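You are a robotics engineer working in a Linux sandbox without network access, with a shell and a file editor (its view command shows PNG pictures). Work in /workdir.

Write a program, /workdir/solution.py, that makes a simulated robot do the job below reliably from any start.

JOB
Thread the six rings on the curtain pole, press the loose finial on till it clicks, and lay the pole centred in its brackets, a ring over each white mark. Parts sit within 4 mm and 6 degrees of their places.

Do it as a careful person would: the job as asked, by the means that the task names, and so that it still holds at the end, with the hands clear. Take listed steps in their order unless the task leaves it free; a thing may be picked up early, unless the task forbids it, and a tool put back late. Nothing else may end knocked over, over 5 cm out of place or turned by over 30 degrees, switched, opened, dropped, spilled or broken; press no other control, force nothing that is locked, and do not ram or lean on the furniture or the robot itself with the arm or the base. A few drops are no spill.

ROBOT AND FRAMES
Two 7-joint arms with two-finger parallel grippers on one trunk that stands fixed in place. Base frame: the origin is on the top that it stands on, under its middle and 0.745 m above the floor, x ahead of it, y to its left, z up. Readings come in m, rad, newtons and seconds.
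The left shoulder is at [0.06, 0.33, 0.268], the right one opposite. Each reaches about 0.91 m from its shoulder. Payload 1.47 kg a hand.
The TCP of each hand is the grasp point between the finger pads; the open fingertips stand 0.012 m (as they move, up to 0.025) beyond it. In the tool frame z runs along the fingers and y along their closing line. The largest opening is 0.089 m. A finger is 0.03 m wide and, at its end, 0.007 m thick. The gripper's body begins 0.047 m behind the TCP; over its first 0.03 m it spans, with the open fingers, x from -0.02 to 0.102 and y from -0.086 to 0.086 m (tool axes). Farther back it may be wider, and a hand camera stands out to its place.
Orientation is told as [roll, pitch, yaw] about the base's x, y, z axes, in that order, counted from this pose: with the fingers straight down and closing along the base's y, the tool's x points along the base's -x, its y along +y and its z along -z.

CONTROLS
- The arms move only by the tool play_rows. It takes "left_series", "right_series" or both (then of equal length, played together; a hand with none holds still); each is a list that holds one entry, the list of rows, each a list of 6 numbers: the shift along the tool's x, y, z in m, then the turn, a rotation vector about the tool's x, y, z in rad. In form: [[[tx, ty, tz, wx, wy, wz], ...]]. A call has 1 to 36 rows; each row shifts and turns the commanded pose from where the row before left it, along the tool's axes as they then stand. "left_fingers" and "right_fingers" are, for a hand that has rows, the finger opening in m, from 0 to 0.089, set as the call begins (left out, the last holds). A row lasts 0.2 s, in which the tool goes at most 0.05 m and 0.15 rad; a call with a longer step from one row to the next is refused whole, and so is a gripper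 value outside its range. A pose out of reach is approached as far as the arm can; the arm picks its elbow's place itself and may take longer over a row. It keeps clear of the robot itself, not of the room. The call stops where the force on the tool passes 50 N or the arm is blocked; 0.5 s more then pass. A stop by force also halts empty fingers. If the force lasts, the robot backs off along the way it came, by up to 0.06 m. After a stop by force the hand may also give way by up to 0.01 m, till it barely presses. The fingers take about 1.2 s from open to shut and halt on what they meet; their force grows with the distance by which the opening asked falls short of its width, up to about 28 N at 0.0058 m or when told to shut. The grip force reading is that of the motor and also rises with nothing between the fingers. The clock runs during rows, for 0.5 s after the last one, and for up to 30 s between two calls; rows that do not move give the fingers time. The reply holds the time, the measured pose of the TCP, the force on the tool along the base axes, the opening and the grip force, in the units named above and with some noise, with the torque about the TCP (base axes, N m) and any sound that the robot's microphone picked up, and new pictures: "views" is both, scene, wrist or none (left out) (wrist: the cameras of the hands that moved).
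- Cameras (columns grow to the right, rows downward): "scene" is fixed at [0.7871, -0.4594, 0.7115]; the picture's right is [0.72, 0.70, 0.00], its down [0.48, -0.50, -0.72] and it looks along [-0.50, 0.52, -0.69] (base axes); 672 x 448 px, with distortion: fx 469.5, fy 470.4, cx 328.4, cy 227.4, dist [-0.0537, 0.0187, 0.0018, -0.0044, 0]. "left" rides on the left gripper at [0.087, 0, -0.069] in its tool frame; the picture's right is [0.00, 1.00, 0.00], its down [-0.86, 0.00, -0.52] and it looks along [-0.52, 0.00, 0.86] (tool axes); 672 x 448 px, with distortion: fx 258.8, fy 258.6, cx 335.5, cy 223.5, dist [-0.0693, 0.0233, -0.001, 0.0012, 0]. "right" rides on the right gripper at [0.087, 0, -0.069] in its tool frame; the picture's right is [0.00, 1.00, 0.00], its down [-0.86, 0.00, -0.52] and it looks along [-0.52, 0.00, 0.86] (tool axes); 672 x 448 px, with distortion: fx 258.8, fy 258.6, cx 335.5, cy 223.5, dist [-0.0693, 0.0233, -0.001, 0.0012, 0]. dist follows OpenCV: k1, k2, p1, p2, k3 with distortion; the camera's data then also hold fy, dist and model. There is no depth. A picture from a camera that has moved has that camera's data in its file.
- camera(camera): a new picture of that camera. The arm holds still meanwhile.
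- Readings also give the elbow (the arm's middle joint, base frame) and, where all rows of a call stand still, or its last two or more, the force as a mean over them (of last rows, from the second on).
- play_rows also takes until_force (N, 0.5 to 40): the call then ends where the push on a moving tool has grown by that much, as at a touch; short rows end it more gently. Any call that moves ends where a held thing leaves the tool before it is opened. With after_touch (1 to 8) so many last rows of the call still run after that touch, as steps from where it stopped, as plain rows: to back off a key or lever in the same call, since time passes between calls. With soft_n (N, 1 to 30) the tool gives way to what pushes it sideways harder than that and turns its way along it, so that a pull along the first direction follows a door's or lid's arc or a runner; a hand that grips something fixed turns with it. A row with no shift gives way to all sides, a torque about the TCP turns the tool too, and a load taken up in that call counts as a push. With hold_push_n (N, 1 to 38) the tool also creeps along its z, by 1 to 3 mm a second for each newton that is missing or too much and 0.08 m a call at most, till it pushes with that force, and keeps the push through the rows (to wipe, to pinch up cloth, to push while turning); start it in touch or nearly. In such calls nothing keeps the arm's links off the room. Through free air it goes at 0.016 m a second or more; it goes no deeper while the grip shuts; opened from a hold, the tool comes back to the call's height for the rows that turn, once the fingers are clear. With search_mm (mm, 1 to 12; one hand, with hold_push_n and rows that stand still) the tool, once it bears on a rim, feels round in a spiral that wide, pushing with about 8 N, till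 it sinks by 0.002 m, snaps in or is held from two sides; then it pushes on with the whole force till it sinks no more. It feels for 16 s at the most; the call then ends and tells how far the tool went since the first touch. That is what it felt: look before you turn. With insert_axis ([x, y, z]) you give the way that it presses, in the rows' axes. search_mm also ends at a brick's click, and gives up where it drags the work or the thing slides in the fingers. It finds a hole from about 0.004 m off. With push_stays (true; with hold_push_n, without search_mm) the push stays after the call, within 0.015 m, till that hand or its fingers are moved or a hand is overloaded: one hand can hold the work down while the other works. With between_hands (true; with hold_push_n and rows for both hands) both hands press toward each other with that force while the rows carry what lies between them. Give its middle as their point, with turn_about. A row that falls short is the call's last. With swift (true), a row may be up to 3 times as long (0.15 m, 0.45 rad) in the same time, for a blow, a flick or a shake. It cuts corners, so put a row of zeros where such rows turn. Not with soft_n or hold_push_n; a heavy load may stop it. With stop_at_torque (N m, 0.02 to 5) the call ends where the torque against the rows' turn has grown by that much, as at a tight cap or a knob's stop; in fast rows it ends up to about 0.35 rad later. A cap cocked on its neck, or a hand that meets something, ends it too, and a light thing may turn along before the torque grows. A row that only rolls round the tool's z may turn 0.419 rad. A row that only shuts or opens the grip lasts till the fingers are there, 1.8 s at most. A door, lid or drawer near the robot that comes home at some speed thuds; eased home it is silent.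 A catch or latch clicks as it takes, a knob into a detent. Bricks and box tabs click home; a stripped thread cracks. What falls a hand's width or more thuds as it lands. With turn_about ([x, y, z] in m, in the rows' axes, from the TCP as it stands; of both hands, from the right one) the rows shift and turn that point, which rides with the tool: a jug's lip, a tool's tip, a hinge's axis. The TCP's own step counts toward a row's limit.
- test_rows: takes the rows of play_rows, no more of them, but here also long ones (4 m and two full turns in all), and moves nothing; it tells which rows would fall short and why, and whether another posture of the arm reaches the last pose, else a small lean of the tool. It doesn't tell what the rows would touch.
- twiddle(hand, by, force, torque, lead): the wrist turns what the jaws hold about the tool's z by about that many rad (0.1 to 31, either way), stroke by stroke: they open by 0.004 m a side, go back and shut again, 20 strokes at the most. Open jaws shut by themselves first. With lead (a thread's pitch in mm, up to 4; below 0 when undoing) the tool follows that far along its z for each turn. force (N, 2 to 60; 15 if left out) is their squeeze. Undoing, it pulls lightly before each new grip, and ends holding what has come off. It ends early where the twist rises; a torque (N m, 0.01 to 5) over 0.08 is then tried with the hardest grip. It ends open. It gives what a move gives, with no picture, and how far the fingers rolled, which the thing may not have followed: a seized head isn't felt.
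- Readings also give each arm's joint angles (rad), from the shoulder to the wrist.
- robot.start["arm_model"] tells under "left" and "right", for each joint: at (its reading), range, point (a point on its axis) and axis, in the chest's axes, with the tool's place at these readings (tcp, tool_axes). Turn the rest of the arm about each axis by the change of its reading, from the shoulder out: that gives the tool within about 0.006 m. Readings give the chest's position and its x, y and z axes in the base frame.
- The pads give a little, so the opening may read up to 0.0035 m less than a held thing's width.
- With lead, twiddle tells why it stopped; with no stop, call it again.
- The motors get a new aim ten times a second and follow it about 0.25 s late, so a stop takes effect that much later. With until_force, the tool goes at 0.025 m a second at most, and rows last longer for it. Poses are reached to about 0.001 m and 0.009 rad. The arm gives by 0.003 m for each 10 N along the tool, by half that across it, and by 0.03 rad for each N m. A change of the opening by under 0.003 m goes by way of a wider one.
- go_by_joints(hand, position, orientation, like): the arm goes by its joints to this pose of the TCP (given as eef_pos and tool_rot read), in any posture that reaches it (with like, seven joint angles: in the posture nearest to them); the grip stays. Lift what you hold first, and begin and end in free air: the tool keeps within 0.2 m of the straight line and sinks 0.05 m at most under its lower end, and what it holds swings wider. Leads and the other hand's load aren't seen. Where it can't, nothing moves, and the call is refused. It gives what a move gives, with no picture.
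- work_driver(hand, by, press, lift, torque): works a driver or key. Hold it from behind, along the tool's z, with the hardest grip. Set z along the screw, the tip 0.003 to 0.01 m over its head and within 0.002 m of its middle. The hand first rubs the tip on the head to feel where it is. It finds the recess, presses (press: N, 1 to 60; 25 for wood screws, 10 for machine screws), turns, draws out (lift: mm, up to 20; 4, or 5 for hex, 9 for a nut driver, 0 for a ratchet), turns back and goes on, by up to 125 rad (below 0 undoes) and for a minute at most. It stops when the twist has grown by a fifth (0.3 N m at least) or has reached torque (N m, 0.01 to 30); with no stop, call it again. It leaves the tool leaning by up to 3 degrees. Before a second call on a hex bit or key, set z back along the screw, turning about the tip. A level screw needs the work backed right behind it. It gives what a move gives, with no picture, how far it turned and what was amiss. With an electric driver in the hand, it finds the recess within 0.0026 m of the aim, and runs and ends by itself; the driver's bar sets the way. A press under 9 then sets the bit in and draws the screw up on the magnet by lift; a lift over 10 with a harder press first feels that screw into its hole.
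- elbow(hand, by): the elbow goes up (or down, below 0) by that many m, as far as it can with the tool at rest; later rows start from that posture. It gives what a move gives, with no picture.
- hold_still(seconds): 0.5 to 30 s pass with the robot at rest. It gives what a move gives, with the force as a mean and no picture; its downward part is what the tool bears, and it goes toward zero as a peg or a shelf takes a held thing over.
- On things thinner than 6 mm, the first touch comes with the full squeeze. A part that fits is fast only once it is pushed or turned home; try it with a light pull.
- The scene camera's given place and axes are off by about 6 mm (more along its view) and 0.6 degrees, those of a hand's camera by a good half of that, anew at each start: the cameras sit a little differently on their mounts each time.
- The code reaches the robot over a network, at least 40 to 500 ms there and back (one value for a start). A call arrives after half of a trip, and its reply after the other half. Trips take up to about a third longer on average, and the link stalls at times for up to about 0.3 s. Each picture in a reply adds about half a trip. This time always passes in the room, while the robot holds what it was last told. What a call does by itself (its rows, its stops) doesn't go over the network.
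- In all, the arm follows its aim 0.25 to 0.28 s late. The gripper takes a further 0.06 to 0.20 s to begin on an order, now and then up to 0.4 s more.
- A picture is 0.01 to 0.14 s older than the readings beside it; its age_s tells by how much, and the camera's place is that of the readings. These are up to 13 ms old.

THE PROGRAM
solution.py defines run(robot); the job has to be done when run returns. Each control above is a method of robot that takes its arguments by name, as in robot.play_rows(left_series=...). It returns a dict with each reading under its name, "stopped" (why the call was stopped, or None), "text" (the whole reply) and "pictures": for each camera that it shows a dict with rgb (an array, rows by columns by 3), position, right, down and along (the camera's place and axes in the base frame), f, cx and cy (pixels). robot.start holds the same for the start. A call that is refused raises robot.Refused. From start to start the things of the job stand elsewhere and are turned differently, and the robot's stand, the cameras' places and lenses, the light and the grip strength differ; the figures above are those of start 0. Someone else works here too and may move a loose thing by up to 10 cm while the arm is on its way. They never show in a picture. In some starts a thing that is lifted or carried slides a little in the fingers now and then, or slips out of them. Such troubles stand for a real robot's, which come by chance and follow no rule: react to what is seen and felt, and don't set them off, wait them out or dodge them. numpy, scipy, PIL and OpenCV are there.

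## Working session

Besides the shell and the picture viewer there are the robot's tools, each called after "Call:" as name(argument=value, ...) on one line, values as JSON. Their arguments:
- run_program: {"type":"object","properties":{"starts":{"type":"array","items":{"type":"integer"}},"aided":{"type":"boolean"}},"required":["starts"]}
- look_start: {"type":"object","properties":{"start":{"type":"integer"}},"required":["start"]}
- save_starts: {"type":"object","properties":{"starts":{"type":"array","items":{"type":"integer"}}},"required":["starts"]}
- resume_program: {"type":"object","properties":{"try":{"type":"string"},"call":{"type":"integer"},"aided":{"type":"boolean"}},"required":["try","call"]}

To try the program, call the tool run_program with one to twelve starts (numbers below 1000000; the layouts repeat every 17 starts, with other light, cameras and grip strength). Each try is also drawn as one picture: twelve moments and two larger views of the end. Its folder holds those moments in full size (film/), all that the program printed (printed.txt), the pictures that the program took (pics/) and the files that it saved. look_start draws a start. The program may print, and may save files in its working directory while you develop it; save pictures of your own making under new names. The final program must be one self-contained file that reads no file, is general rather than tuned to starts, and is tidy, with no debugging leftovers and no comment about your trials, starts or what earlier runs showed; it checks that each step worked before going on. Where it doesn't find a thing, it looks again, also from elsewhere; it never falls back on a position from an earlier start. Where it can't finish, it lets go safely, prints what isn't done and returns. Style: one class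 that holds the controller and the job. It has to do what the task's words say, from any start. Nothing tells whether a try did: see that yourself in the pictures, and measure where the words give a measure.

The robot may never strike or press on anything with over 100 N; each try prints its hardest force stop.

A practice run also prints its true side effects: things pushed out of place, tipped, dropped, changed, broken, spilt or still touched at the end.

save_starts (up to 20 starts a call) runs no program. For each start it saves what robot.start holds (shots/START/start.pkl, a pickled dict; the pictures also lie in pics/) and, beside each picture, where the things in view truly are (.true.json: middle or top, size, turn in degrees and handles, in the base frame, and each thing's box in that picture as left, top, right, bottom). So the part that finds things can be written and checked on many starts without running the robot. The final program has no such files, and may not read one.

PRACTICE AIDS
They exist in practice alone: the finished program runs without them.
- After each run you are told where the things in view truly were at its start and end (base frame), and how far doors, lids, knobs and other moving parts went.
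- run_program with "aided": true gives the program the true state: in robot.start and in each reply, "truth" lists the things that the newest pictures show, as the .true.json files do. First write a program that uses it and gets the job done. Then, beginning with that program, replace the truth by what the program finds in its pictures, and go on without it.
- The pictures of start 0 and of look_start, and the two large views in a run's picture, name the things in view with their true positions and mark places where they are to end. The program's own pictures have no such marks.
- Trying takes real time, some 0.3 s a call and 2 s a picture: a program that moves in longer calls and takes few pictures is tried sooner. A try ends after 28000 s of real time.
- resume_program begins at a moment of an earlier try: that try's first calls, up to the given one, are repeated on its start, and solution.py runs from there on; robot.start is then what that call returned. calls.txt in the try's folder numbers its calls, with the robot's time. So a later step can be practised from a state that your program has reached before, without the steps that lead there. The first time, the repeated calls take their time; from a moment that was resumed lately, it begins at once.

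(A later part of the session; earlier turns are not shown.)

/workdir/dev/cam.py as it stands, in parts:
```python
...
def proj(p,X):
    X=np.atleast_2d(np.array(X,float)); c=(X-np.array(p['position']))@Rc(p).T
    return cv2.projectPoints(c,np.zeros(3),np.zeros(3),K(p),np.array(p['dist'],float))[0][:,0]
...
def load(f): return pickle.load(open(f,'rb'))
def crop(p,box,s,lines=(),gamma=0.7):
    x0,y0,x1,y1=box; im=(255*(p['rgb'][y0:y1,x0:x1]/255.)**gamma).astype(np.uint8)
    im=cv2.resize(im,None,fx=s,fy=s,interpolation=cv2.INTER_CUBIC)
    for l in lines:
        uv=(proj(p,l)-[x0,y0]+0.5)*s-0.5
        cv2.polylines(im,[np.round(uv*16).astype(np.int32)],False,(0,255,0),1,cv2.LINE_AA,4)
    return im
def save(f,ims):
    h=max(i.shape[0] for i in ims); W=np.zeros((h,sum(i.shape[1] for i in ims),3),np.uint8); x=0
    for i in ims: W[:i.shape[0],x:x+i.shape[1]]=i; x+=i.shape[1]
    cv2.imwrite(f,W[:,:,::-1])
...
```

```bash
cd /workdir; sed -n '1,33p' runs/014_start0/calls.txt | tr '\n' ';'; python3 -c "
import sys,glob; sys.path.insert(0,'dev')
from cam import *
for n in 'park A B D C pole rack1 rack2'.split():
    p=load('runs/014_start0/left_'+n+'.pkl'); print(n,p['tcp']['left'][0],[t['centre'] for t in p['truth'] if 'finial' in t['name']])
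for n in 'park A B D C pole fin1 fin2'.split():
    p=load('runs/014_start0/right_'+n+'.pkl'); print(n,p['tcp']['right'][0],[t['centre'] for t in p['truth'] if 'finial' in t['name']])
from PIL import Image
Image.open('runs/014_start0/film.png').crop((0,0,1280,600)).save('tmp/a.png')
"
```

```text
1 3.0 s go_by_joints;2 3.2 s camera;3 7.3 s go_by_joints;4 7.5 s camera;5 10.4 s play_rows;6 10.6 s camera;7 13.8 s play_rows;8 14.0 s camera;9 19.2 s play_rows;10 19.4 s camera;11 22.6 s play_rows;12 22.7 s camera;13 25.9 s play_rows;14 26.1 s camera;15 28.3 s play_rows;16 28.5 s camera;17 29.6 s play_rows;18 29.8 s camera;19 33.6 s play_rows;20 36.3 s play_rows;21 36.5 s camera;22 39.7 s play_rows;23 39.8 s camera;24 43.1 s play_rows;25 43.3 s camera;26 46.5 s play_rows;27 46.7 s camera;28 49.9 s play_rows;29 50.1 s camera;30 53.3 s play_rows;31 53.5 s camera;32 56.1 s play_rows;33 56.3 s camera;park [0.36   0.3    0.2795] [[0.21, -0.149, 0.037]]
A [ 0.2602 -0.0918  0.2299] [[0.178, -0.003, 0.015]]
B [ 0.3044 -0.1234  0.1609] [[0.178, -0.003, 0.015]]
D [ 0.2654 -0.0088  0.1304] [[0.178, -0.003, 0.015]]
C [ 0.3039 -0.0581  0.1619] [[0.178, -0.003, 0.015]]
pole [ 0.409  -0.088   0.2498] [[0.178, -0.003, 0.015]]
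rack1 [0.3452 0.1928 0.1314] [[0.178, -0.003, 0.015]]
rack2 [0.3748 0.2208 0.1316] [[0.178, -0.003, 0.015]]
park [ 0.33   -0.5005  0.28  ] [[0.21, -0.149, 0.037]]
A [ 0.2581 -0.0939  0.2339] [[0.21, -0.149, 0.037]]
B [ 0.3047 -0.1231  0.1612] [[0.21, -0.149, 0.037]]
D [ 0.2652 -0.1698  0.1302] [[0.21, -0.149, 0.037]]
C [ 0.3052 -0.0577  0.1617] [[0.21, -0.149, 0.037]]
pole [ 0.4096 -0.0903  0.252 ] [[0.21, -0.149, 0.037]]
fin1 [ 0.1519 -0.148   0.1718] [[0.21, -0.149, 0.037]]
fin2 [ 0.2051 -0.121   0.1333] [[0.224, -0.177, 0.038]]
```

View /workdir/tmp/a.png

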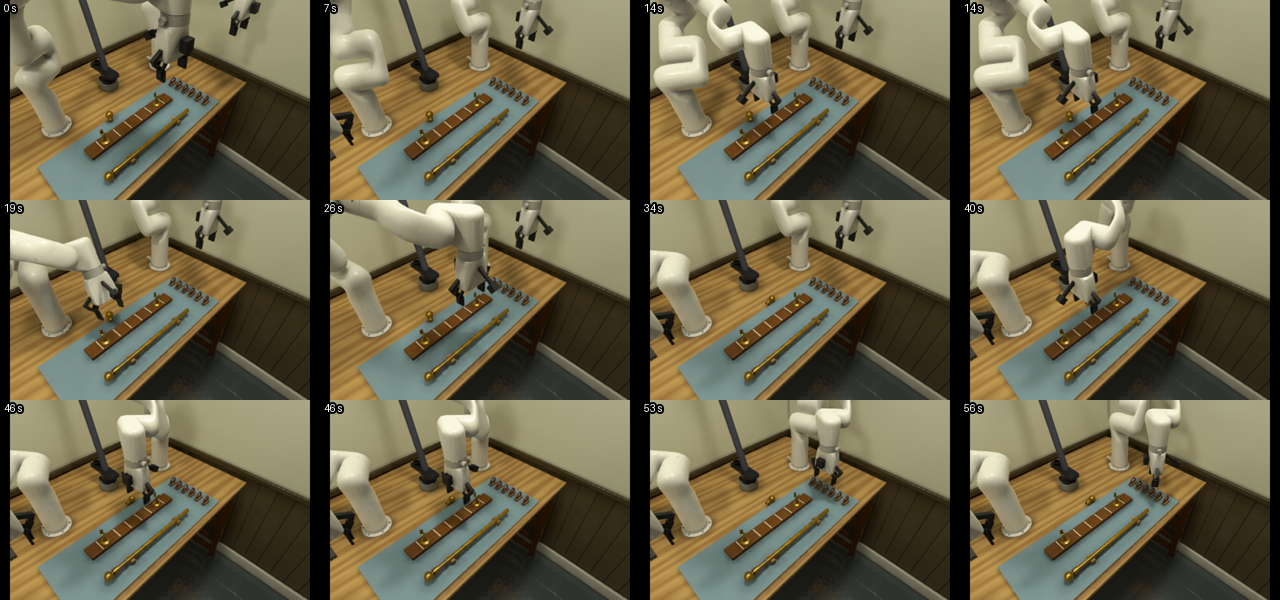

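```bash
cd /workdir
cat > dev/col.py <<'EOF'
import sys; sys.path.insert(0,'dev')
from cam import *
for s in (14,10,0,15):
  for h in ('left','right'):
    out={}
    for n in ('A','pole','rack1','rack2','C','fin1'):
        try: p=load(f'runs/014_start{s}/{h}_{n}.pkl')
        except FileNotFoundError: continue
        bx,by={14:(.295,-.14),10:(.345,-.14),0:(.295,-.09),15:(.395,-.14)}[s]
        def samp(X):
            uv=proj(p,X).round().astype(int); ok=(uv[:,0]>0)&(uv[:,0]<672)&(uv[:,1]>0)&(uv[:,1]<255); return p['rgb'][uv[ok,1],uv[ok,0]].astype(float)
        ys=np.linspace(-.1,.1,30)
        d={'board':[[bx+.07,by+y,.009] for y in ys],'table':[[bx-.13,by+y,0] for y in ys]+[[bx,by+.42+y/10,0] for y in ys],'batten':[[bx+.015,by+y,.021] for y in ys if abs((y+.03)%.06-.03)<.02],'pole':[[bx+.136+k,by+y,.037] for y in ys for k in(-.003,0,.003)]}
        if 'rack' in n: d={'ring':[[bx-.055+.042*i,by+.33+.018*np.sin(a),.0305+.018*np.cos(a)] for i in range(6) for a in(-.9,-.6,.6,.9)]}
        for k,X in d.items(): out.setdefault(k,[]).append(samp(X))
    f=lambda c:np.c_[np.log((c[:,0]+4)/(c[:,1]+4)),np.log((c[:,2]+4)/(c[:,1]+4))]
    ref=np.median(f(np.vstack(out['board'])),0)
    print(s,h,'board',np.median(np.vstack(out['board']),0),ref.round(2),end=' ')
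    for k in out:
        if k!='board':
            c=np.vstack(out[k]); g=f(c)-ref; q=np.percentile(g,[15,85],axis=0).T.round(2); print('|',k,int(np.median(c[:,1])),'u%.2f:%.2f v%.2f:%.2f'%tuple(q.ravel()),end=' ')
    print()
EOF
python3 dev/col.py
```

```text
14 left board [138. 159. 127.] [-0.14 -0.23] | table 101 u0.39:0.42 v-0.62:-0.56 | batten 78 u0.49:0.61 v-0.93:-0.41 | pole 91 u0.30:0.47 v-2.03:-0.73 | ring 44 u0.43:0.71 v-0.71:-0.34 
14 right board [110.  129.  124.5] [-0.15 -0.03] | table 128 u0.38:0.41 v-0.58:-0.55 | batten 65 u0.52:0.62 v-0.89:-0.44 | pole 80 u0.06:0.47 v-1.62:-0.05 
10 left board [137. 158. 154.] [-0.14 -0.03] | table 125 u0.39:0.43 v-0.60:-0.56 | batten 78 u0.49:0.60 v-0.81:-0.40 | pole 62 u0.14:0.48 v-1.68:-0.23 | ring 43 u0.43:0.73 v-0.70:-0.37 
10 right board [128. 153. 150.] [-0.17 -0.02] | table 120 u0.38:0.44 v-0.60:-0.55 | batten 80 u0.47:0.61 v-0.81:-0.38 | pole 90 u0.31:0.50 v-1.91:-0.61 
0 left board [108. 133. 130.] [-0.2  -0.03] | table 114 u0.39:0.42 v-0.60:-0.55 | batten 72 u0.49:0.61 v-0.84:-0.42 | pole 77 u0.34:0.48 v-1.89:-0.76 | ring 43 u0.38:0.74 v-0.65:-0.20 
0 right board [129. 158. 154.] [-0.19 -0.02] | table 140 u0.38:0.42 v-0.60:-0.53 | batten 82 u0.48:0.61 v-0.83:-0.38 | pole 90 u0.33:0.49 v-1.62:-1.00 
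15 left board [131. 153. 149.] [-0.15 -0.04] | table 122 u0.38:0.42 v-0.60:-0.56 | batten 81 u0.49:0.61 v-0.85:-0.41 | pole 85 u0.27:0.43 v-1.37:-0.53 | ring 46 u0.39:0.69 v-0.57:-0.32 
15 right board [131. 154. 148.] [-0.16 -0.05] | table 139 u0.38:0.43 v-0.61:-0.55 | batten 85 u0.49:0.61 v-0.85:-0.40 | pole 89 u0.32:0.48 v-1.57:-0.67 
```

```bash
cd /workdir; cat > dev/col2.py <<'EOF'
import sys; sys.path.insert(0,'dev')
from cam import *
def maps(rgb):
    c=np.log(rgb.astype(np.float32)+4); u=c[...,0]-c[...,1]; v=c[...,2]-c[...,1]
    m=(u<-0.07)&(rgb[...,1]>90); ref=[np.median(u[m]),np.median(v[m])]; u-=ref[0]; v-=ref[1]
    ramp=lambda x,a,b:np.clip((x-a)/(b-a),0,1)
    y=-v-1.6*(u-0.4).clip(0,None)
    return ramp(y,0.65,0.95), ramp(u+0.25*(v+0.55),0.47,0.62)
rows=[]
for f,box in [('014_start10/right_fin2',(220,100,440,250)),('014_start15/right_fin1',(220,70,440,220)),('014_start14/left_rack2',(220,100,440,250)),('012_start12/laid_a',(130,140,350,290)),('008_start12/fin_front',(230,170,450,320))]:
    p=load('runs/'+f+'.pkl'); a,b=maps(p['rgb']); x0,y0,x1,y1=box
    g=lambda m:np.repeat((m*255).astype(np.uint8)[...,None],3,2)
    rows.append(np.hstack([i[y0:y1,x0:x1] for i in (p['rgb'],g(a),g(b))]))
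save('tmp/a.png',[cv2.resize(np.vstack(rows),None,fx=1.6,fy=1.6)])
EOF
python3 dev/col2.py
```

```text
(no output)
```

View /workdir/tmp/a.png

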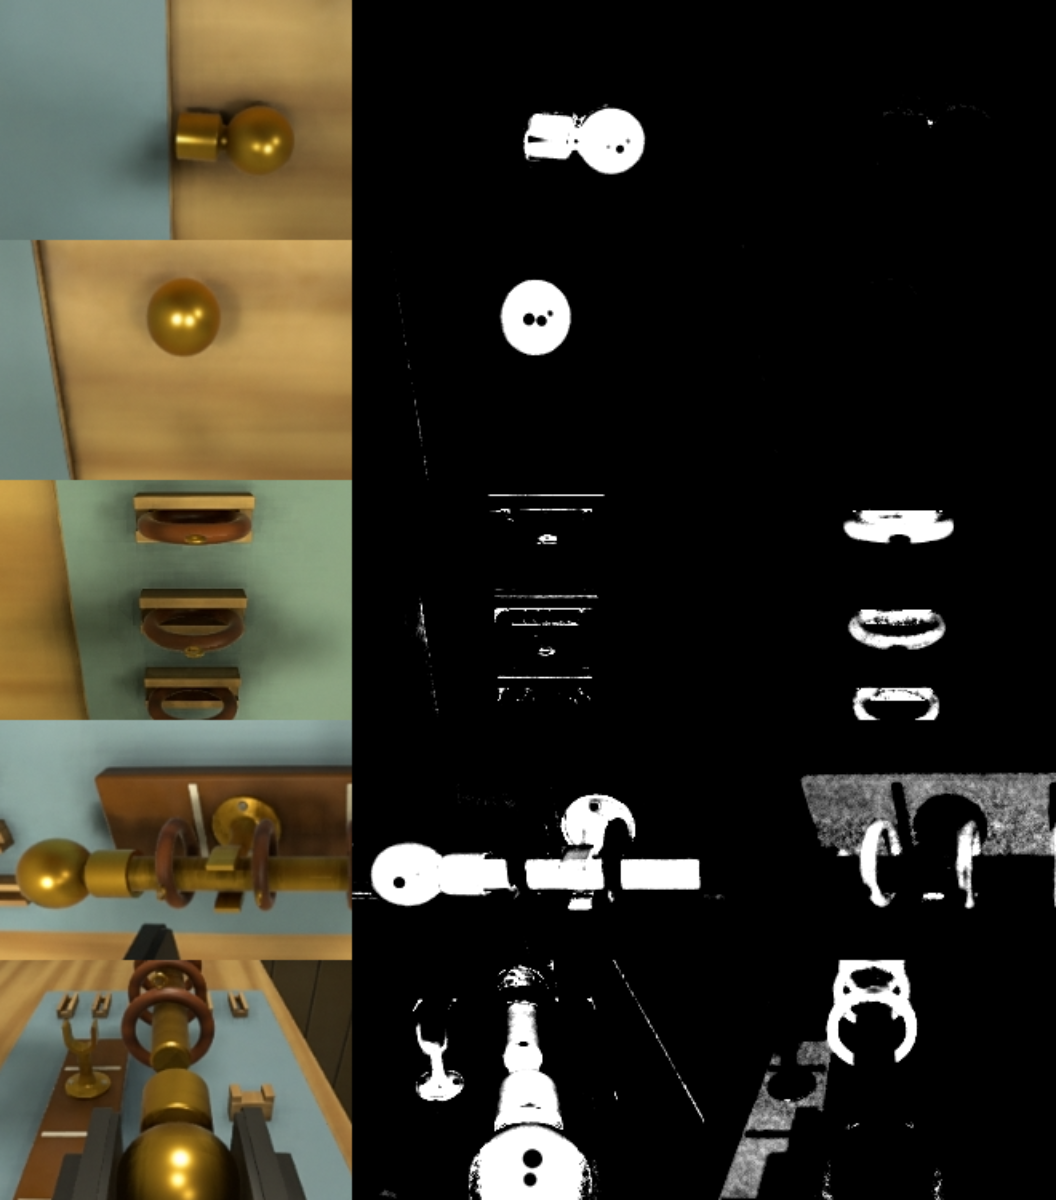

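```bash
cd /workdir && ls -R dev | head -50 && cat dev/base0.py && cat dev/cam.py && ls runs
```

```text
dev:
base0.py
cam.py
col.py
col2.py
e1.py
e2.py
e3.py
e4.py
e5.py
e6.py
e7.py
e8.py
mont.py
import numpy as np, cv2, pickle, json
from scipy.spatial.transform import Rotation as Rot
R0=np.diag([-1.,1,-1])
def rpy(r,p,y): return Rot.from_euler('xyz',[r,p,y]).as_matrix()@R0
def to_rpy(R): return Rot.from_matrix(R@R0).as_euler('xyz')
def frame(z,x):
    z=np.array(z,float); z/=np.linalg.norm(z); x=np.array(x,float); x=x-z*(x@z); x/=np.linalg.norm(x)
    return np.column_stack([x,np.cross(z,x),z])
D=np.pi/180
L='left';Rr='right'
def V(*a): return np.array(a,float)
class B:
    def __init__(s,robot):
        s.r=robot; s.s=dict(robot.start); s.truth={}; s.n=0
        s.note(robot.start)
        s.cmd={h:s.pose(h) for h in (L,Rr)}
    def note(s,o):
        s.s.update(o); s.last=o
        pass
        for l in [l for l in o.get('text','').split('\n') if 'as much as was asked' not in l]:
            k=l.split(':')[0]
            if not (k.startswith('left_') or k.startswith('right_') or k.startswith('chest') or k in('clock','taken') or 'joints allow' in k): print('   >>',l[:110])
        return o
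    def things(s,name):
        t=s.s['truth']
        return [x for x in t if x['name']==name]
    def pose(s,h): return np.array(s.s[h+'_eef_pos']),rpy(*s.s[h+'_tool_rot'])
    def rows(s,h,p,R=None,step=0.03,turn=0.12,n=None):
        p0,R0_=s.cmd[h]
        if R is None: R=R0_
        p=np.array(p,float)
        w=Rot.from_matrix(R0_.T@R).as_rotvec()
        if n is None: n=int(max(1,np.ceil(np.linalg.norm(p-p0)/step),np.ceil(np.linalg.norm(w)/turn)))
        out=[];Rc=R0_
        for i in range(n):
            out.append([float(v) for v in list(Rc.T@((p-p0)/n))+list(w/n)])
            Rc=Rc@Rot.from_rotvec(w/n).as_matrix()
        s.cmd[h]=(p,R)
        return out
    def go(s,h,p,R=None,step=0.03,turn=0.12,f=None,**kw):
        rows=s.rows(h,p,R,step,turn)
        for i in range(0,len(rows),36):
            a={h+'_series':[rows[i:i+36]]}
            if f is not None: a[h+'_fingers']=f
            o=s.note(s.r.play_rows(**a,**kw))
            if o.get('stopped'): s.cmd[h]=s.pose(h); return o
        pm,Rm=s.pose(h); e=pm-s.cmd[h][0]; er=Rot.from_matrix(Rm@s.cmd[h][1].T).as_rotvec()
        if np.linalg.norm(e)>0.02 or np.linalg.norm(er)>0.05:
            print('OFF',h,e.round(4),er.round(3),s.s[h+'_joint angles'])
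            if np.linalg.norm(e)>0.02 or np.linalg.norm(er)>0.1: raise RuntimeError('short')
        return o
    def by(s,h,d,**kw): return s.go(h,s.cmd[h][0]+np.array(d),**kw)
    def jgo(s,h,p,R,like=None):
        kw={} if like is None else dict(like=like)
        o=s.note(s.r.go_by_joints(hand=h,position=[float(v) for v in p],orientation=[float(v) for v in to_rpy(R)],**kw))
        s.cmd[h]=(np.array(p,float),R)
    def grip(s,h,f,n=1,**kw):
        return s.note(s.r.play_rows(**{h+'_series':[[[0.]*6]*n],h+'_fingers':f},**kw))
    def still(s,t): return s.note(s.r.hold_still(seconds=t))
    def pic(s,c,name=None):
        o=s.note(s.r.camera(camera=c)); p=o['pictures'][c]
        if name:
            q=dict(p); q['tcp']={h:s.pose(h) for h in('left','right')}; q['truth']=o.get('truth')
            pickle.dump(q,open(name+'.pkl','wb'))
        return p
    def show(s,tag,h):
        pm,Rm=s.pose(h); e=pm-s.cmd[h][0]; er=Rot.from_matrix(Rm@s.cmd[h][1].T).as_rotvec()
        print(tag,h,'t',s.s['clock'],'p',s.s[h+'_eef_pos'],'err',(e*1000).round(1),(er*1000).round(0),'F',s.last.get(h+'_mean force',s.s[h+'_ft_force']),'M',s.s[h+'_moment'],'w',s.s[h+'_width'],'g',s.s[h+'_grip_force'])
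    def tr(s,name,cam='scene'):
        if cam: s.pic(cam)
        print('  truth',name,' | '.join('%s %d %d'%(' '.join('%d'%round(v*1000) for v in x['centre']),x['yaw'],x['tilt']) for x in s.things(name)))
import numpy as np, cv2, pickle
def K(p): return np.array([[p['f'],0,p['cx']],[0,p['fy'],p['cy']],[0,0,1.]])
def Rc(p): return np.array([p['right'],p['down'],p['along']],float)
def proj(p,X):
    X=np.atleast_2d(np.array(X,float)); c=(X-np.array(p['position']))@Rc(p).T
    return cv2.projectPoints(c,np.zeros(3),np.zeros(3),K(p),np.array(p['dist'],float))[0][:,0]
def ray(p,uv):
    n=cv2.undistortPointsIter(np.array(uv,float).reshape(-1,1,2),K(p),np.array(p['dist'],float),None,None,(3,50,1e-9))[:,0]
    d=np.c_[n,np.ones(len(n))]@Rc(p); return d/np.linalg.norm(d,axis=1)[:,None]
def plane(p,uv,axis,val):
    d=ray(p,uv); o=np.array(p['position']); t=(val-o[axis])/d[:,axis]; return o+d*t[:,None]
def load(f): return pickle.load(open(f,'rb'))
def crop(p,box,s,lines=(),gamma=0.7):
    x0,y0,x1,y1=box; im=(255*(p['rgb'][y0:y1,x0:x1]/255.)**gamma).astype(np.uint8)
    im=cv2.resize(im,None,fx=s,fy=s,interpolation=cv2.INTER_CUBIC)
    for l in lines:
        uv=(proj(p,l)-[x0,y0]+0.5)*s-0.5
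        cv2.polylines(im,[np.round(uv*16).astype(np.int32)],False,(0,255,0),1,cv2.LINE_AA,4)
    return im
def save(f,ims):
    h=max(i.shape[0] for i in ims); W=np.zeros((h,sum(i.shape[1] for i in ims),3),np.uint8); x=0
    for i in ims: W[:i.shape[0],x:x+i.shape[1]]=i; x+=i.shape[1]
    cv2.imwrite(f,W[:,:,::-1])
def circ(c,u,v,r,n=60):
    t=np.linspace(0,2*np.pi,n)[:,None]; return np.array(c)+r*(np.cos(t)*np.array(u)+np.sin(t)*np.array(v))
def box(c,s):
    c=np.array(c); s=np.array(s)/2
    idx=[(-1,-1,-1),(1,-1,-1),(1,1,-1),(-1,1,-1),(-1,-1,-1),(-1,-1,1),(1,-1,1),(1,-1,-1),(1,-1,1),(1,1,1),(1,1,-1),(1,1,1),(-1,1,1),(-1,1,-1),(-1,1,1),(-1,-1,1)]
    return c+s*np.array(idx)
002_start14
003_start7
004_start7
005_start7
006_start3
006_start7
007_start3
008_start12
009_start12
010_start12
011_start12
012_start12
013_start12
014_start0
014_start10
014_start14
014_start15
```

```bash
cd /workdir && for f in dev/e3.py dev/e4.py dev/e5.py dev/e6.py dev/e7.py dev/e8.py; do echo "=== $f"; cat $f; done
```

```text
=== dev/e3.py
def run(robot):
    b=B(robot)
    bat=np.array(b.things('curtain batten')[0]['centre']); bx,by=bat[:2]
    px=bx+0.136
    b.jgo(Rr,[px,by-0.1,0.2],rpy(0,0,90*D))
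    for gy,gz in [(-0.09,0.045),(-0.09,0.045),(-0.17,0.040),(0.0,0.040)]:
        b.go(Rr,[px,by+gy,0.1],f=0.04)
        b.go(Rr,[px,by+gy,gz])
        b.grip(Rr,0.0)
        o=b.go(Rr,[px,by+gy,gz+0.063],step=0.01)
        if o['stopped']:
            b.show('lost',Rr); b.tr('curtain pole'); continue
        b.still(3); b.tr('curtain pole')
        b.still(10); print(gy,gz,b.s['right_moment'],b.s['right_width']); b.tr('curtain pole')
        b.go(Rr,[px,by+gy,gz],step=0.01); b.grip(Rr,0.04)
        b.go(Rr,[px,by+gy,0.1])
=== dev/e4.py
def Rz(a): return Rot.from_rotvec([0,0,a]).as_matrix()
def run(robot):
    b=B(robot)
    bat=np.array(b.things('curtain batten')[0]['centre']); bx,by=bat[:2]
    fin=np.array(b.things('loose finial')[0]['centre'])
    px=bx+0.136
    b.jgo(Rr,[0.35,-0.42,0.25],rpy(0,0,180*D))
    G=rpy(0,30*D,90*D); print(G.round(2))
    G=frame([0,-0.5,-0.866],[0,-1,0])
    g=V(px,by-0.07,0.037); off=0.008
    b.jgo(L,g+[0,0.05,0.17],G)
    b.go(L,g-0.06*G[:,2],f=0.04)
    b.go(L,g-off*G[:,2]); b.grip(L,0.0); b.show('grip',L)
    o=b.by(L,[0,0,0.08],step=0.015)
    if o['stopped']: return
    b.pic(L,'held'); b.tr('curtain pole')
    G2=Rz(90*D)@G
    y=by+0.33; z=0.033
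    b.go(L,V(bx+0.17+0.28,y,0.12)-off*G2[:,2],G2); b.show('turned',L)
    b.go(L,V(bx+0.17+0.28,y,z)-off*G2[:,2],G2,step=0.015); b.show('low',L); b.tr('curtain pole')
    for i in range(5):
        o=b.by(L,[-0.052,0,0],step=0.005,until_force=3); b.show('spear',L)
        if o['stopped']: b.tr('curtain ring'); return
    b.tr('curtain ring'); b.pic(L,'speared')
    b.by(L,[0,0,0.04],step=0.005); b.tr('curtain ring')
    b.by(L,[0,0,0.07],step=0.015)
    G3=Rz(180*D)@G
    b.go(L,V(bx+0.07,by+0.28,0.15)-off*G3[:,2],G3,step=0.02,turn=0.08); b.show('turned',L); b.tr('curtain ring'); b.tr('curtain pole',None)
    b.still(20); b.tr('curtain ring')
    b.go(Rr,fin+[0,0,0.1],f=0.06); b.go(Rr,fin+[0,0,0.021]); b.grip(Rr,0); b.show('fin',Rr)
    b.by(Rr,[0,0,0.15]); b.pic(Rr,'fin_held')
    H=frame([0,1,0],[0,0,1])
    b.jgo(Rr,[bx+0.07,by-0.1,0.2],H)
    b.go(Rr,[bx+0.07,by-0.07,0.15]); b.pic(Rr,'fin_front'); b.tr('loose finial',None); b.tr('curtain pole',None);b.pic('scene')
=== dev/e5.py
def run(robot):
    b=B(robot)
    H=frame([0,1,0],[0,0,1])
    b.cmd[Rr]=(V(0.415,-0.16,0.15),H)
    G3=Rot.from_rotvec([0,0,np.pi]).as_matrix()@frame([0,-0.5,-0.866],[0,-1,0]); pl=V(0.415,0.19,0.15)-0.008*G3[:,2]; b.cmd[L]=(pl,G3)
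    b.go(Rr,V(0.413,-0.145,0.151),H,step=0.01)
    for i in range(30):
        o=b.by(Rr,[0,0.002,0],step=0.002)
        print('%.1f/%.1f'%(1000*(b.s['left_eef_pos'][1]-b.s['right_eef_pos'][1]),b.s['right_ft_force'][1]),end=' ')
        if 'click' in o['text'] or abs(b.s['right_ft_force'][1])>35: break
    b.pic(Rr,'pressed'); b.tr('loose finial',None); b.tr('curtain pole',None)
    b.show('',L); b.show('',Rr)
    b.cmd[Rr]=b.pose(Rr)
=== dev/e6.py
def Rz(a): return Rot.from_rotvec([0,0,a]).as_matrix()
def Ry(a): return Rot.from_rotvec([0,a,0]).as_matrix()
def run(robot):
    b=B(robot); bx,by=0.345,-0.09
    G=frame([0,-0.5,-0.866],[0,-1,0]); G3=Rz(np.pi)@G
    b.cmd[L]=(V(0.415,0.19,0.15)-0.008*G3[:,2],G3)
    b.grip(Rr,0.06); b.by(Rr,[0,-0.1,0]); b.jgo(Rr,[0.3,-0.5,0.25],rpy(0,0,180*D))
    b.go(L,V(bx+0.05,by,0.15)-0.008*(Rz(90*D)@G)[:,2],Rz(90*D)@G,step=0.02,turn=0.08)
    b.go(L,V(bx,by-0.07,0.15)-0.008*G[:,2],G,step=0.02,turn=0.08)
    b.tr('curtain pole'); b.tr('curtain ring',None)
    b.by(L,[0,0,-0.06],step=0.01)
    for i in range(10):
        b.by(L,[0,0,-0.002]); b.still(0.5); print(b.s['left_eef_pos'][2],b.s['left_mean force'][2],end=' ; ')
        if b.s['left_mean force'][2]>0: break
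    b.grip(L,0.03); b.go(L,b.cmd[L][0]-0.08*G[:,2]); b.tr('curtain pole'); b.tr('curtain ring',None); b.tr('loose finial',None)
    b.go(L,[bx,by+0.1,0.25],rpy(0,0,180*D))
    b.go(L,[bx+0.02,by+0.1,0.16],f=0.089); b.pic(L,'laid_a')
    b.go(L,[bx-0.04,by+0.1,0.22],rpy(0,-30*D,180*D)); b.pic(L,'laid_b')
    b.go(L,[bx-0.04,by+0.1,0.22],rpy(0,30*D,180*D)); b.pic(L,'laid_c')
    b.go(L,[bx,by+0.1,0.25],rpy(0,0,180*D))
=== dev/e7.py
def Rz(a): return Rot.from_rotvec([0,0,a]).as_matrix()
def Ry(a): return Rot.from_rotvec([0,a,0]).as_matrix()
def run(robot):
    b=B(robot); bx,by=0.345,-0.09
    b.cmd[L]=(V(bx,by+0.1,0.25),rpy(0,0,180*D))
    def arc(c,R,a0,a1,d):
        rows=[]; n=int(np.ceil(abs(a1-a0)/0.1))
        for a in np.linspace(a0,a1,n+1)[1:]:
            Q=Ry(a)@R; rows+=b.rows(L,c-d*Q[:,2],Q,n=1)
        b.note(robot.play_rows(left_series=[rows]))
    R=rpy(0,0,90*D); c=V(bx,by-0.085,0.075)
    b.go(L,c+[0,0,0.06],R,f=0.03); b.go(L,c+[0,0,0.012]); A=54*D
    arc(c,R,0,-A,0.012)
    for k in range(3):
        b.grip(L,0); b.show('g',L); arc(c,R,-A,A,0.012); b.show('r',L); b.grip(L,0.03)
        arc(c,R,A,-A if k<2 else 0,0.012)
        b.tr('curtain ring'); b.tr('curtain pole',None)
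    b.go(L,c+[0,0,0.08]); b.go(L,c+[0,0,0.08],rpy(0,0,180*D),f=0.024)
    ys=sorted(x['centre'][1] for x in b.things('curtain ring'))
    for y,t,mode in [(ys[0],by-0.125,'cage'),(ys[1],by-0.09,'grip'),(ys[2],by-0.03,'cage'),(ys[3],by+0.03,'grip')]:
        p=V(bx+0.029,y,0.085)
        b.go(L,p+[0,0,0.05],f=0.024); b.go(L,p)
        if mode=='cage':
            b.grip(L,0.009); b.go(L,[p[0],t,p[2]],step=0.008); b.grip(L,0.006)
        else:
            b.grip(L,0.0); b.by(L,[0,0,0.003]); b.go(L,[p[0],t,p[2]+0.003],step=0.008); b.by(L,[0,0,-0.003])
        b.show(mode,L); b.grip(L,0.02); b.by(L,[0,0,0.05]); b.tr('curtain ring');b.tr('curtain pole',None)
    b.go(L,[bx+0.03,by,0.17],f=0.089); b.pic(L,'rolled')
=== dev/e8.py
def run(robot):
    b=B(robot)
    bat=np.array(b.things('curtain batten')[0]['centre']); bx,by=bat[:2]
    fin=np.array(b.things('loose finial')[0]['centre'])
    for h,p in ((Rr,[0.33,-0.5,0.28]),(L,[0.36,0.3,0.28])):
        b.jgo(h,p,rpy(0,0,180*D),like=[0,0,0,2.1,0,1.2,0]); b.pic(h,h+'_park')
    def cam(h,c,yaw,pitch,name):
        R=rpy(0,pitch*D,yaw*D); b.go(h,V(*c)-R@V(0.087,0,-0.069),R,step=0.045,turn=0.14); b.pic(h,h+'_'+name)
    for h in (Rr,L):
        cam(h,(bx+0.05,by,0.30),180,0,'A')
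        cam(h,(bx+0.01,by-0.12,0.23),90,0,'B')
        cam(h,(bx+0.02,by+(0.08 if h==L else -0.08),0.23),180,25,'D')
        cam(h,(bx+0.01,by+0.12,0.23),270,0,'C')
        cam(h,(bx+0.20,by,0.32),180,0,'pole')
        if h==Rr:
            cam(h,(fin[0]+0.03,fin[1],0.24),180,0,'fin1'); cam(h,(fin[0]+0.08,fin[1]+0.03,0.2),180,0,'fin2')
            b.go(h,[0.33,-0.5,0.28])
    cam(L,(bx+0.05,by+0.37,0.2),270,0,'rack1')
    cam(L,(bx+0.19,by+0.33,0.2),180,0,'rack2')
```

View /workdir/start0/pics/000_scene.png

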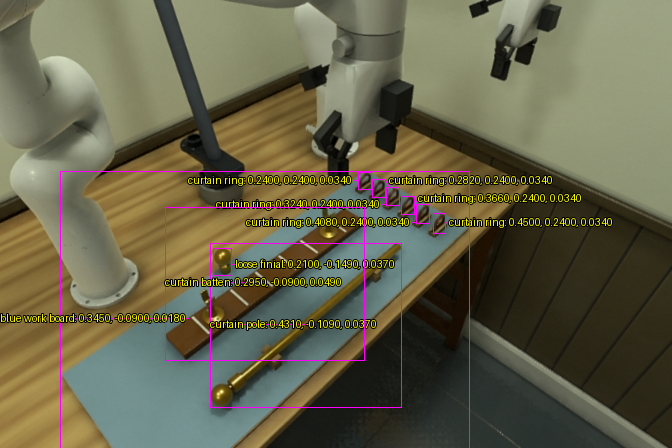

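```bash
cd /workdir && cat dev/mont.py dev/col2.py; ls runs/014_start14 runs/014_start14/* | head -80; cat shots/3/pics/000_scene.true.json | head -120
```

```text
import sys
from PIL import Image, ImageDraw
out=sys.argv[1]; cols=int(sys.argv[2]); fs=sys.argv[3:]
ims=[Image.open(f).convert('RGB') for f in fs]
w,h=ims[0].size
W=Image.new('RGB',(w*cols,h*((len(ims)+cols-1)//cols)))
for k,im in enumerate(ims):
    ImageDraw.Draw(im).text((3,3),fs[k].split('/')[-1],fill=(255,0,255)); W.paste(im,((k%cols)*w,(k//cols)*h))
W.save(out)
import sys; sys.path.insert(0,'dev')
from cam import *
def maps(rgb):
    c=np.log(rgb.astype(np.float32)+4); u=c[...,0]-c[...,1]; v=c[...,2]-c[...,1]
    m=(u<-0.07)&(rgb[...,1]>90); ref=[np.median(u[m]),np.median(v[m])]; u-=ref[0]; v-=ref[1]
    ramp=lambda x,a,b:np.clip((x-a)/(b-a),0,1)
    y=-v-1.6*(u-0.4).clip(0,None)
    return ramp(y,0.65,0.95), ramp(u+0.25*(v+0.55),0.47,0.62)
rows=[]
for f,box in [('014_start10/right_fin2',(220,100,440,250)),('014_start15/right_fin1',(220,70,440,220)),('014_start14/left_rack2',(220,100,440,250)),('012_start12/laid_a',(130,140,350,290)),('008_start12/fin_front',(230,170,450,320))]:
    p=load('runs/'+f+'.pkl'); a,b=maps(p['rgb']); x0,y0,x1,y1=box
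    g=lambda m:np.repeat((m*255).astype(np.uint8)[...,None],3,2)
    rows.append(np.hstack([i[y0:y1,x0:x1] for i in (p['rgb'],g(a),g(b))]))
save('tmp/a.png',[cv2.resize(np.vstack(rows),None,fx=1.6,fy=1.6)])
runs/014_start14/calls.txt
runs/014_start14/film.png
runs/014_start14/left_A.pkl
runs/014_start14/left_B.pkl
runs/014_start14/left_C.pkl
runs/014_start14/left_D.pkl
runs/014_start14/left_park.pkl
runs/014_start14/left_pole.pkl
runs/014_start14/left_rack1.pkl
runs/014_start14/left_rack2.pkl
runs/014_start14/printed.txt
runs/014_start14/right_A.pkl
runs/014_start14/right_B.pkl
runs/014_start14/right_C.pkl
runs/014_start14/right_D.pkl
runs/014_start14/right_fin1.pkl
runs/014_start14/right_fin2.pkl
runs/014_start14/right_park.pkl
runs/014_start14/right_pole.pkl
runs/014_start14/solution.py

runs/014_start14:
calls.txt
film
film.png
left_A.pkl
left_B.pkl
left_C.pkl
left_D.pkl
left_park.pkl
left_pole.pkl
left_rack1.pkl
left_rack2.pkl
pics
printed.txt
right_A.pkl
right_B.pkl
right_C.pkl
right_D.pkl
right_fin1.pkl
right_fin2.pkl
right_park.pkl
right_pole.pkl
solution.py

runs/014_start14/film:
00_0s.png
01_7s.png
02_14s.png
03_14s.png
04_22s.png
05_28s.png
06_35s.png
07_41s.png
08_48s.png
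09_48s.png
10_55s.png
11_55s.png

runs/014_start14/pics:
000_left.json
000_left.png
000_right.json
000_right.png
000_scene.json
000_scene.png
002_right.json
002_right.png
005_left.json
005_left.png
007_right.json
007_right.png
010_right.json
010_right.png
012_right.json
012_right.png
015_right.json
015_right.png
017_right.json
017_right.png
{"time_s": 0.0, "things": [{"name": "curtain pole", "centre": [0.481, -0.159, 0.037], "size": [0.034, 0.034, 0.458], "yaw": 180.0, "tilt": 90, "foot_top_z": [0.017, 0.057], "box": [142, 326, 464, 412]}, {"name": "curtain ring", "centre": [0.5, 0.19, 0.034], "size": [0.007, 0.043, 0.051], "yaw": 0.0, "tilt": 180, "foot_top_z": [0.009, 0.06], "box": [525, 313, 552, 335]}, {"name": "curtain ring", "centre": [0.458, 0.19, 0.034], "size": [0.007, 0.043, 0.051], "yaw": 0.0, "tilt": 180, "foot_top_z": [0.009, 0.06], "box": [511, 293, 538, 315]}, {"name": "curtain ring", "centre": [0.416, 0.19, 0.034], "size": [0.007, 0.043, 0.051], "yaw": 0.0, "tilt": 180, "foot_top_z": [0.009, 0.06], "box": [499, 275, 524, 296]}, {"name": "curtain ring", "centre": [0.374, 0.19, 0.034], "size": [0.007, 0.043, 0.051], "yaw": 0.0, "tilt": 180, "foot_top_z": [0.009, 0.06], "box": [486, 258, 510, 278]}, {"name": "curtain ring", "centre": [0.332, 0.19, 0.034], "size": [0.007, 0.043, 0.051], "yaw": 0.0, "tilt": 180, "foot_top_z": [0.009, 0.06], "box": [475, 242, 499, 262]}, {"name": "curtain ring", "centre": [0.29, 0.19, 0.034], "size": [0.007, 0.043, 0.051], "yaw": 0.0, "tilt": 180, "foot_top_z": [0.009, 0.06], "box": [464, 227, 487, 247]}, {"name": "loose finial", "centre": [0.284, -0.431, 0.037], "size": [0.034, 0.034, 0.056], "yaw": -26.0, "tilt": 0, "foot_top_z": [0.009, 0.065], "box": [99, 286, 124, 320]}, {"name": "curtain batten", "centre": [0.345, -0.14,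 0.049], "size": [0.46, 0.06, 0.079], "yaw": 90.0, "tilt": 0, "foot_top_z": [0.009, 0.088], "box": [154, 248, 444, 349]}, {"name": "blue work board", "centre": [0.395, -0.14, 0.018], "size": [0.78, 0.3, 0.036], "yaw": 90.0, "tilt": 0, "foot_top_z": [0.0, 0.036], "box": [33, 229, 584, 463]}]}
```

```bash
cd /workdir && mkdir -p tmp && cat > dev/mp.py <<'E'
import sys,pickle
from PIL import Image, ImageDraw
out=sys.argv[1]; cols=int(sys.argv[2]); fs=sys.argv[3:]
ims=[Image.fromarray(pickle.load(open(f,'rb'))['rgb']) for f in fs]
w,h=ims[0].size
W=Image.new('RGB',(w*cols,h*((len(ims)+cols-1)//cols)))
for k,im in enumerate(ims):
    ImageDraw.Draw(im).text((3,3),fs[k].split('/')[-1],fill=(255,0,255)); W.paste(im,((k%cols)*w,(k//cols)*h))
W.save(out)
E
python3 dev/mp.py tmp/a.png 3 runs/014_start14/{right_A,right_B,right_C,right_pole,right_fin1,left_rack1,left_rack2,left_park,right_park}.pkl
python3 dev/mp.py tmp/b.png 3 runs/008_start12/{held,speared,fin_held,fin_front}.pkl runs/011_start12/pressed.pkl runs/012_start12/laid_{a,b,c}.pkl runs/013_start12/rolled.pkl
```

```text
(no output)
```

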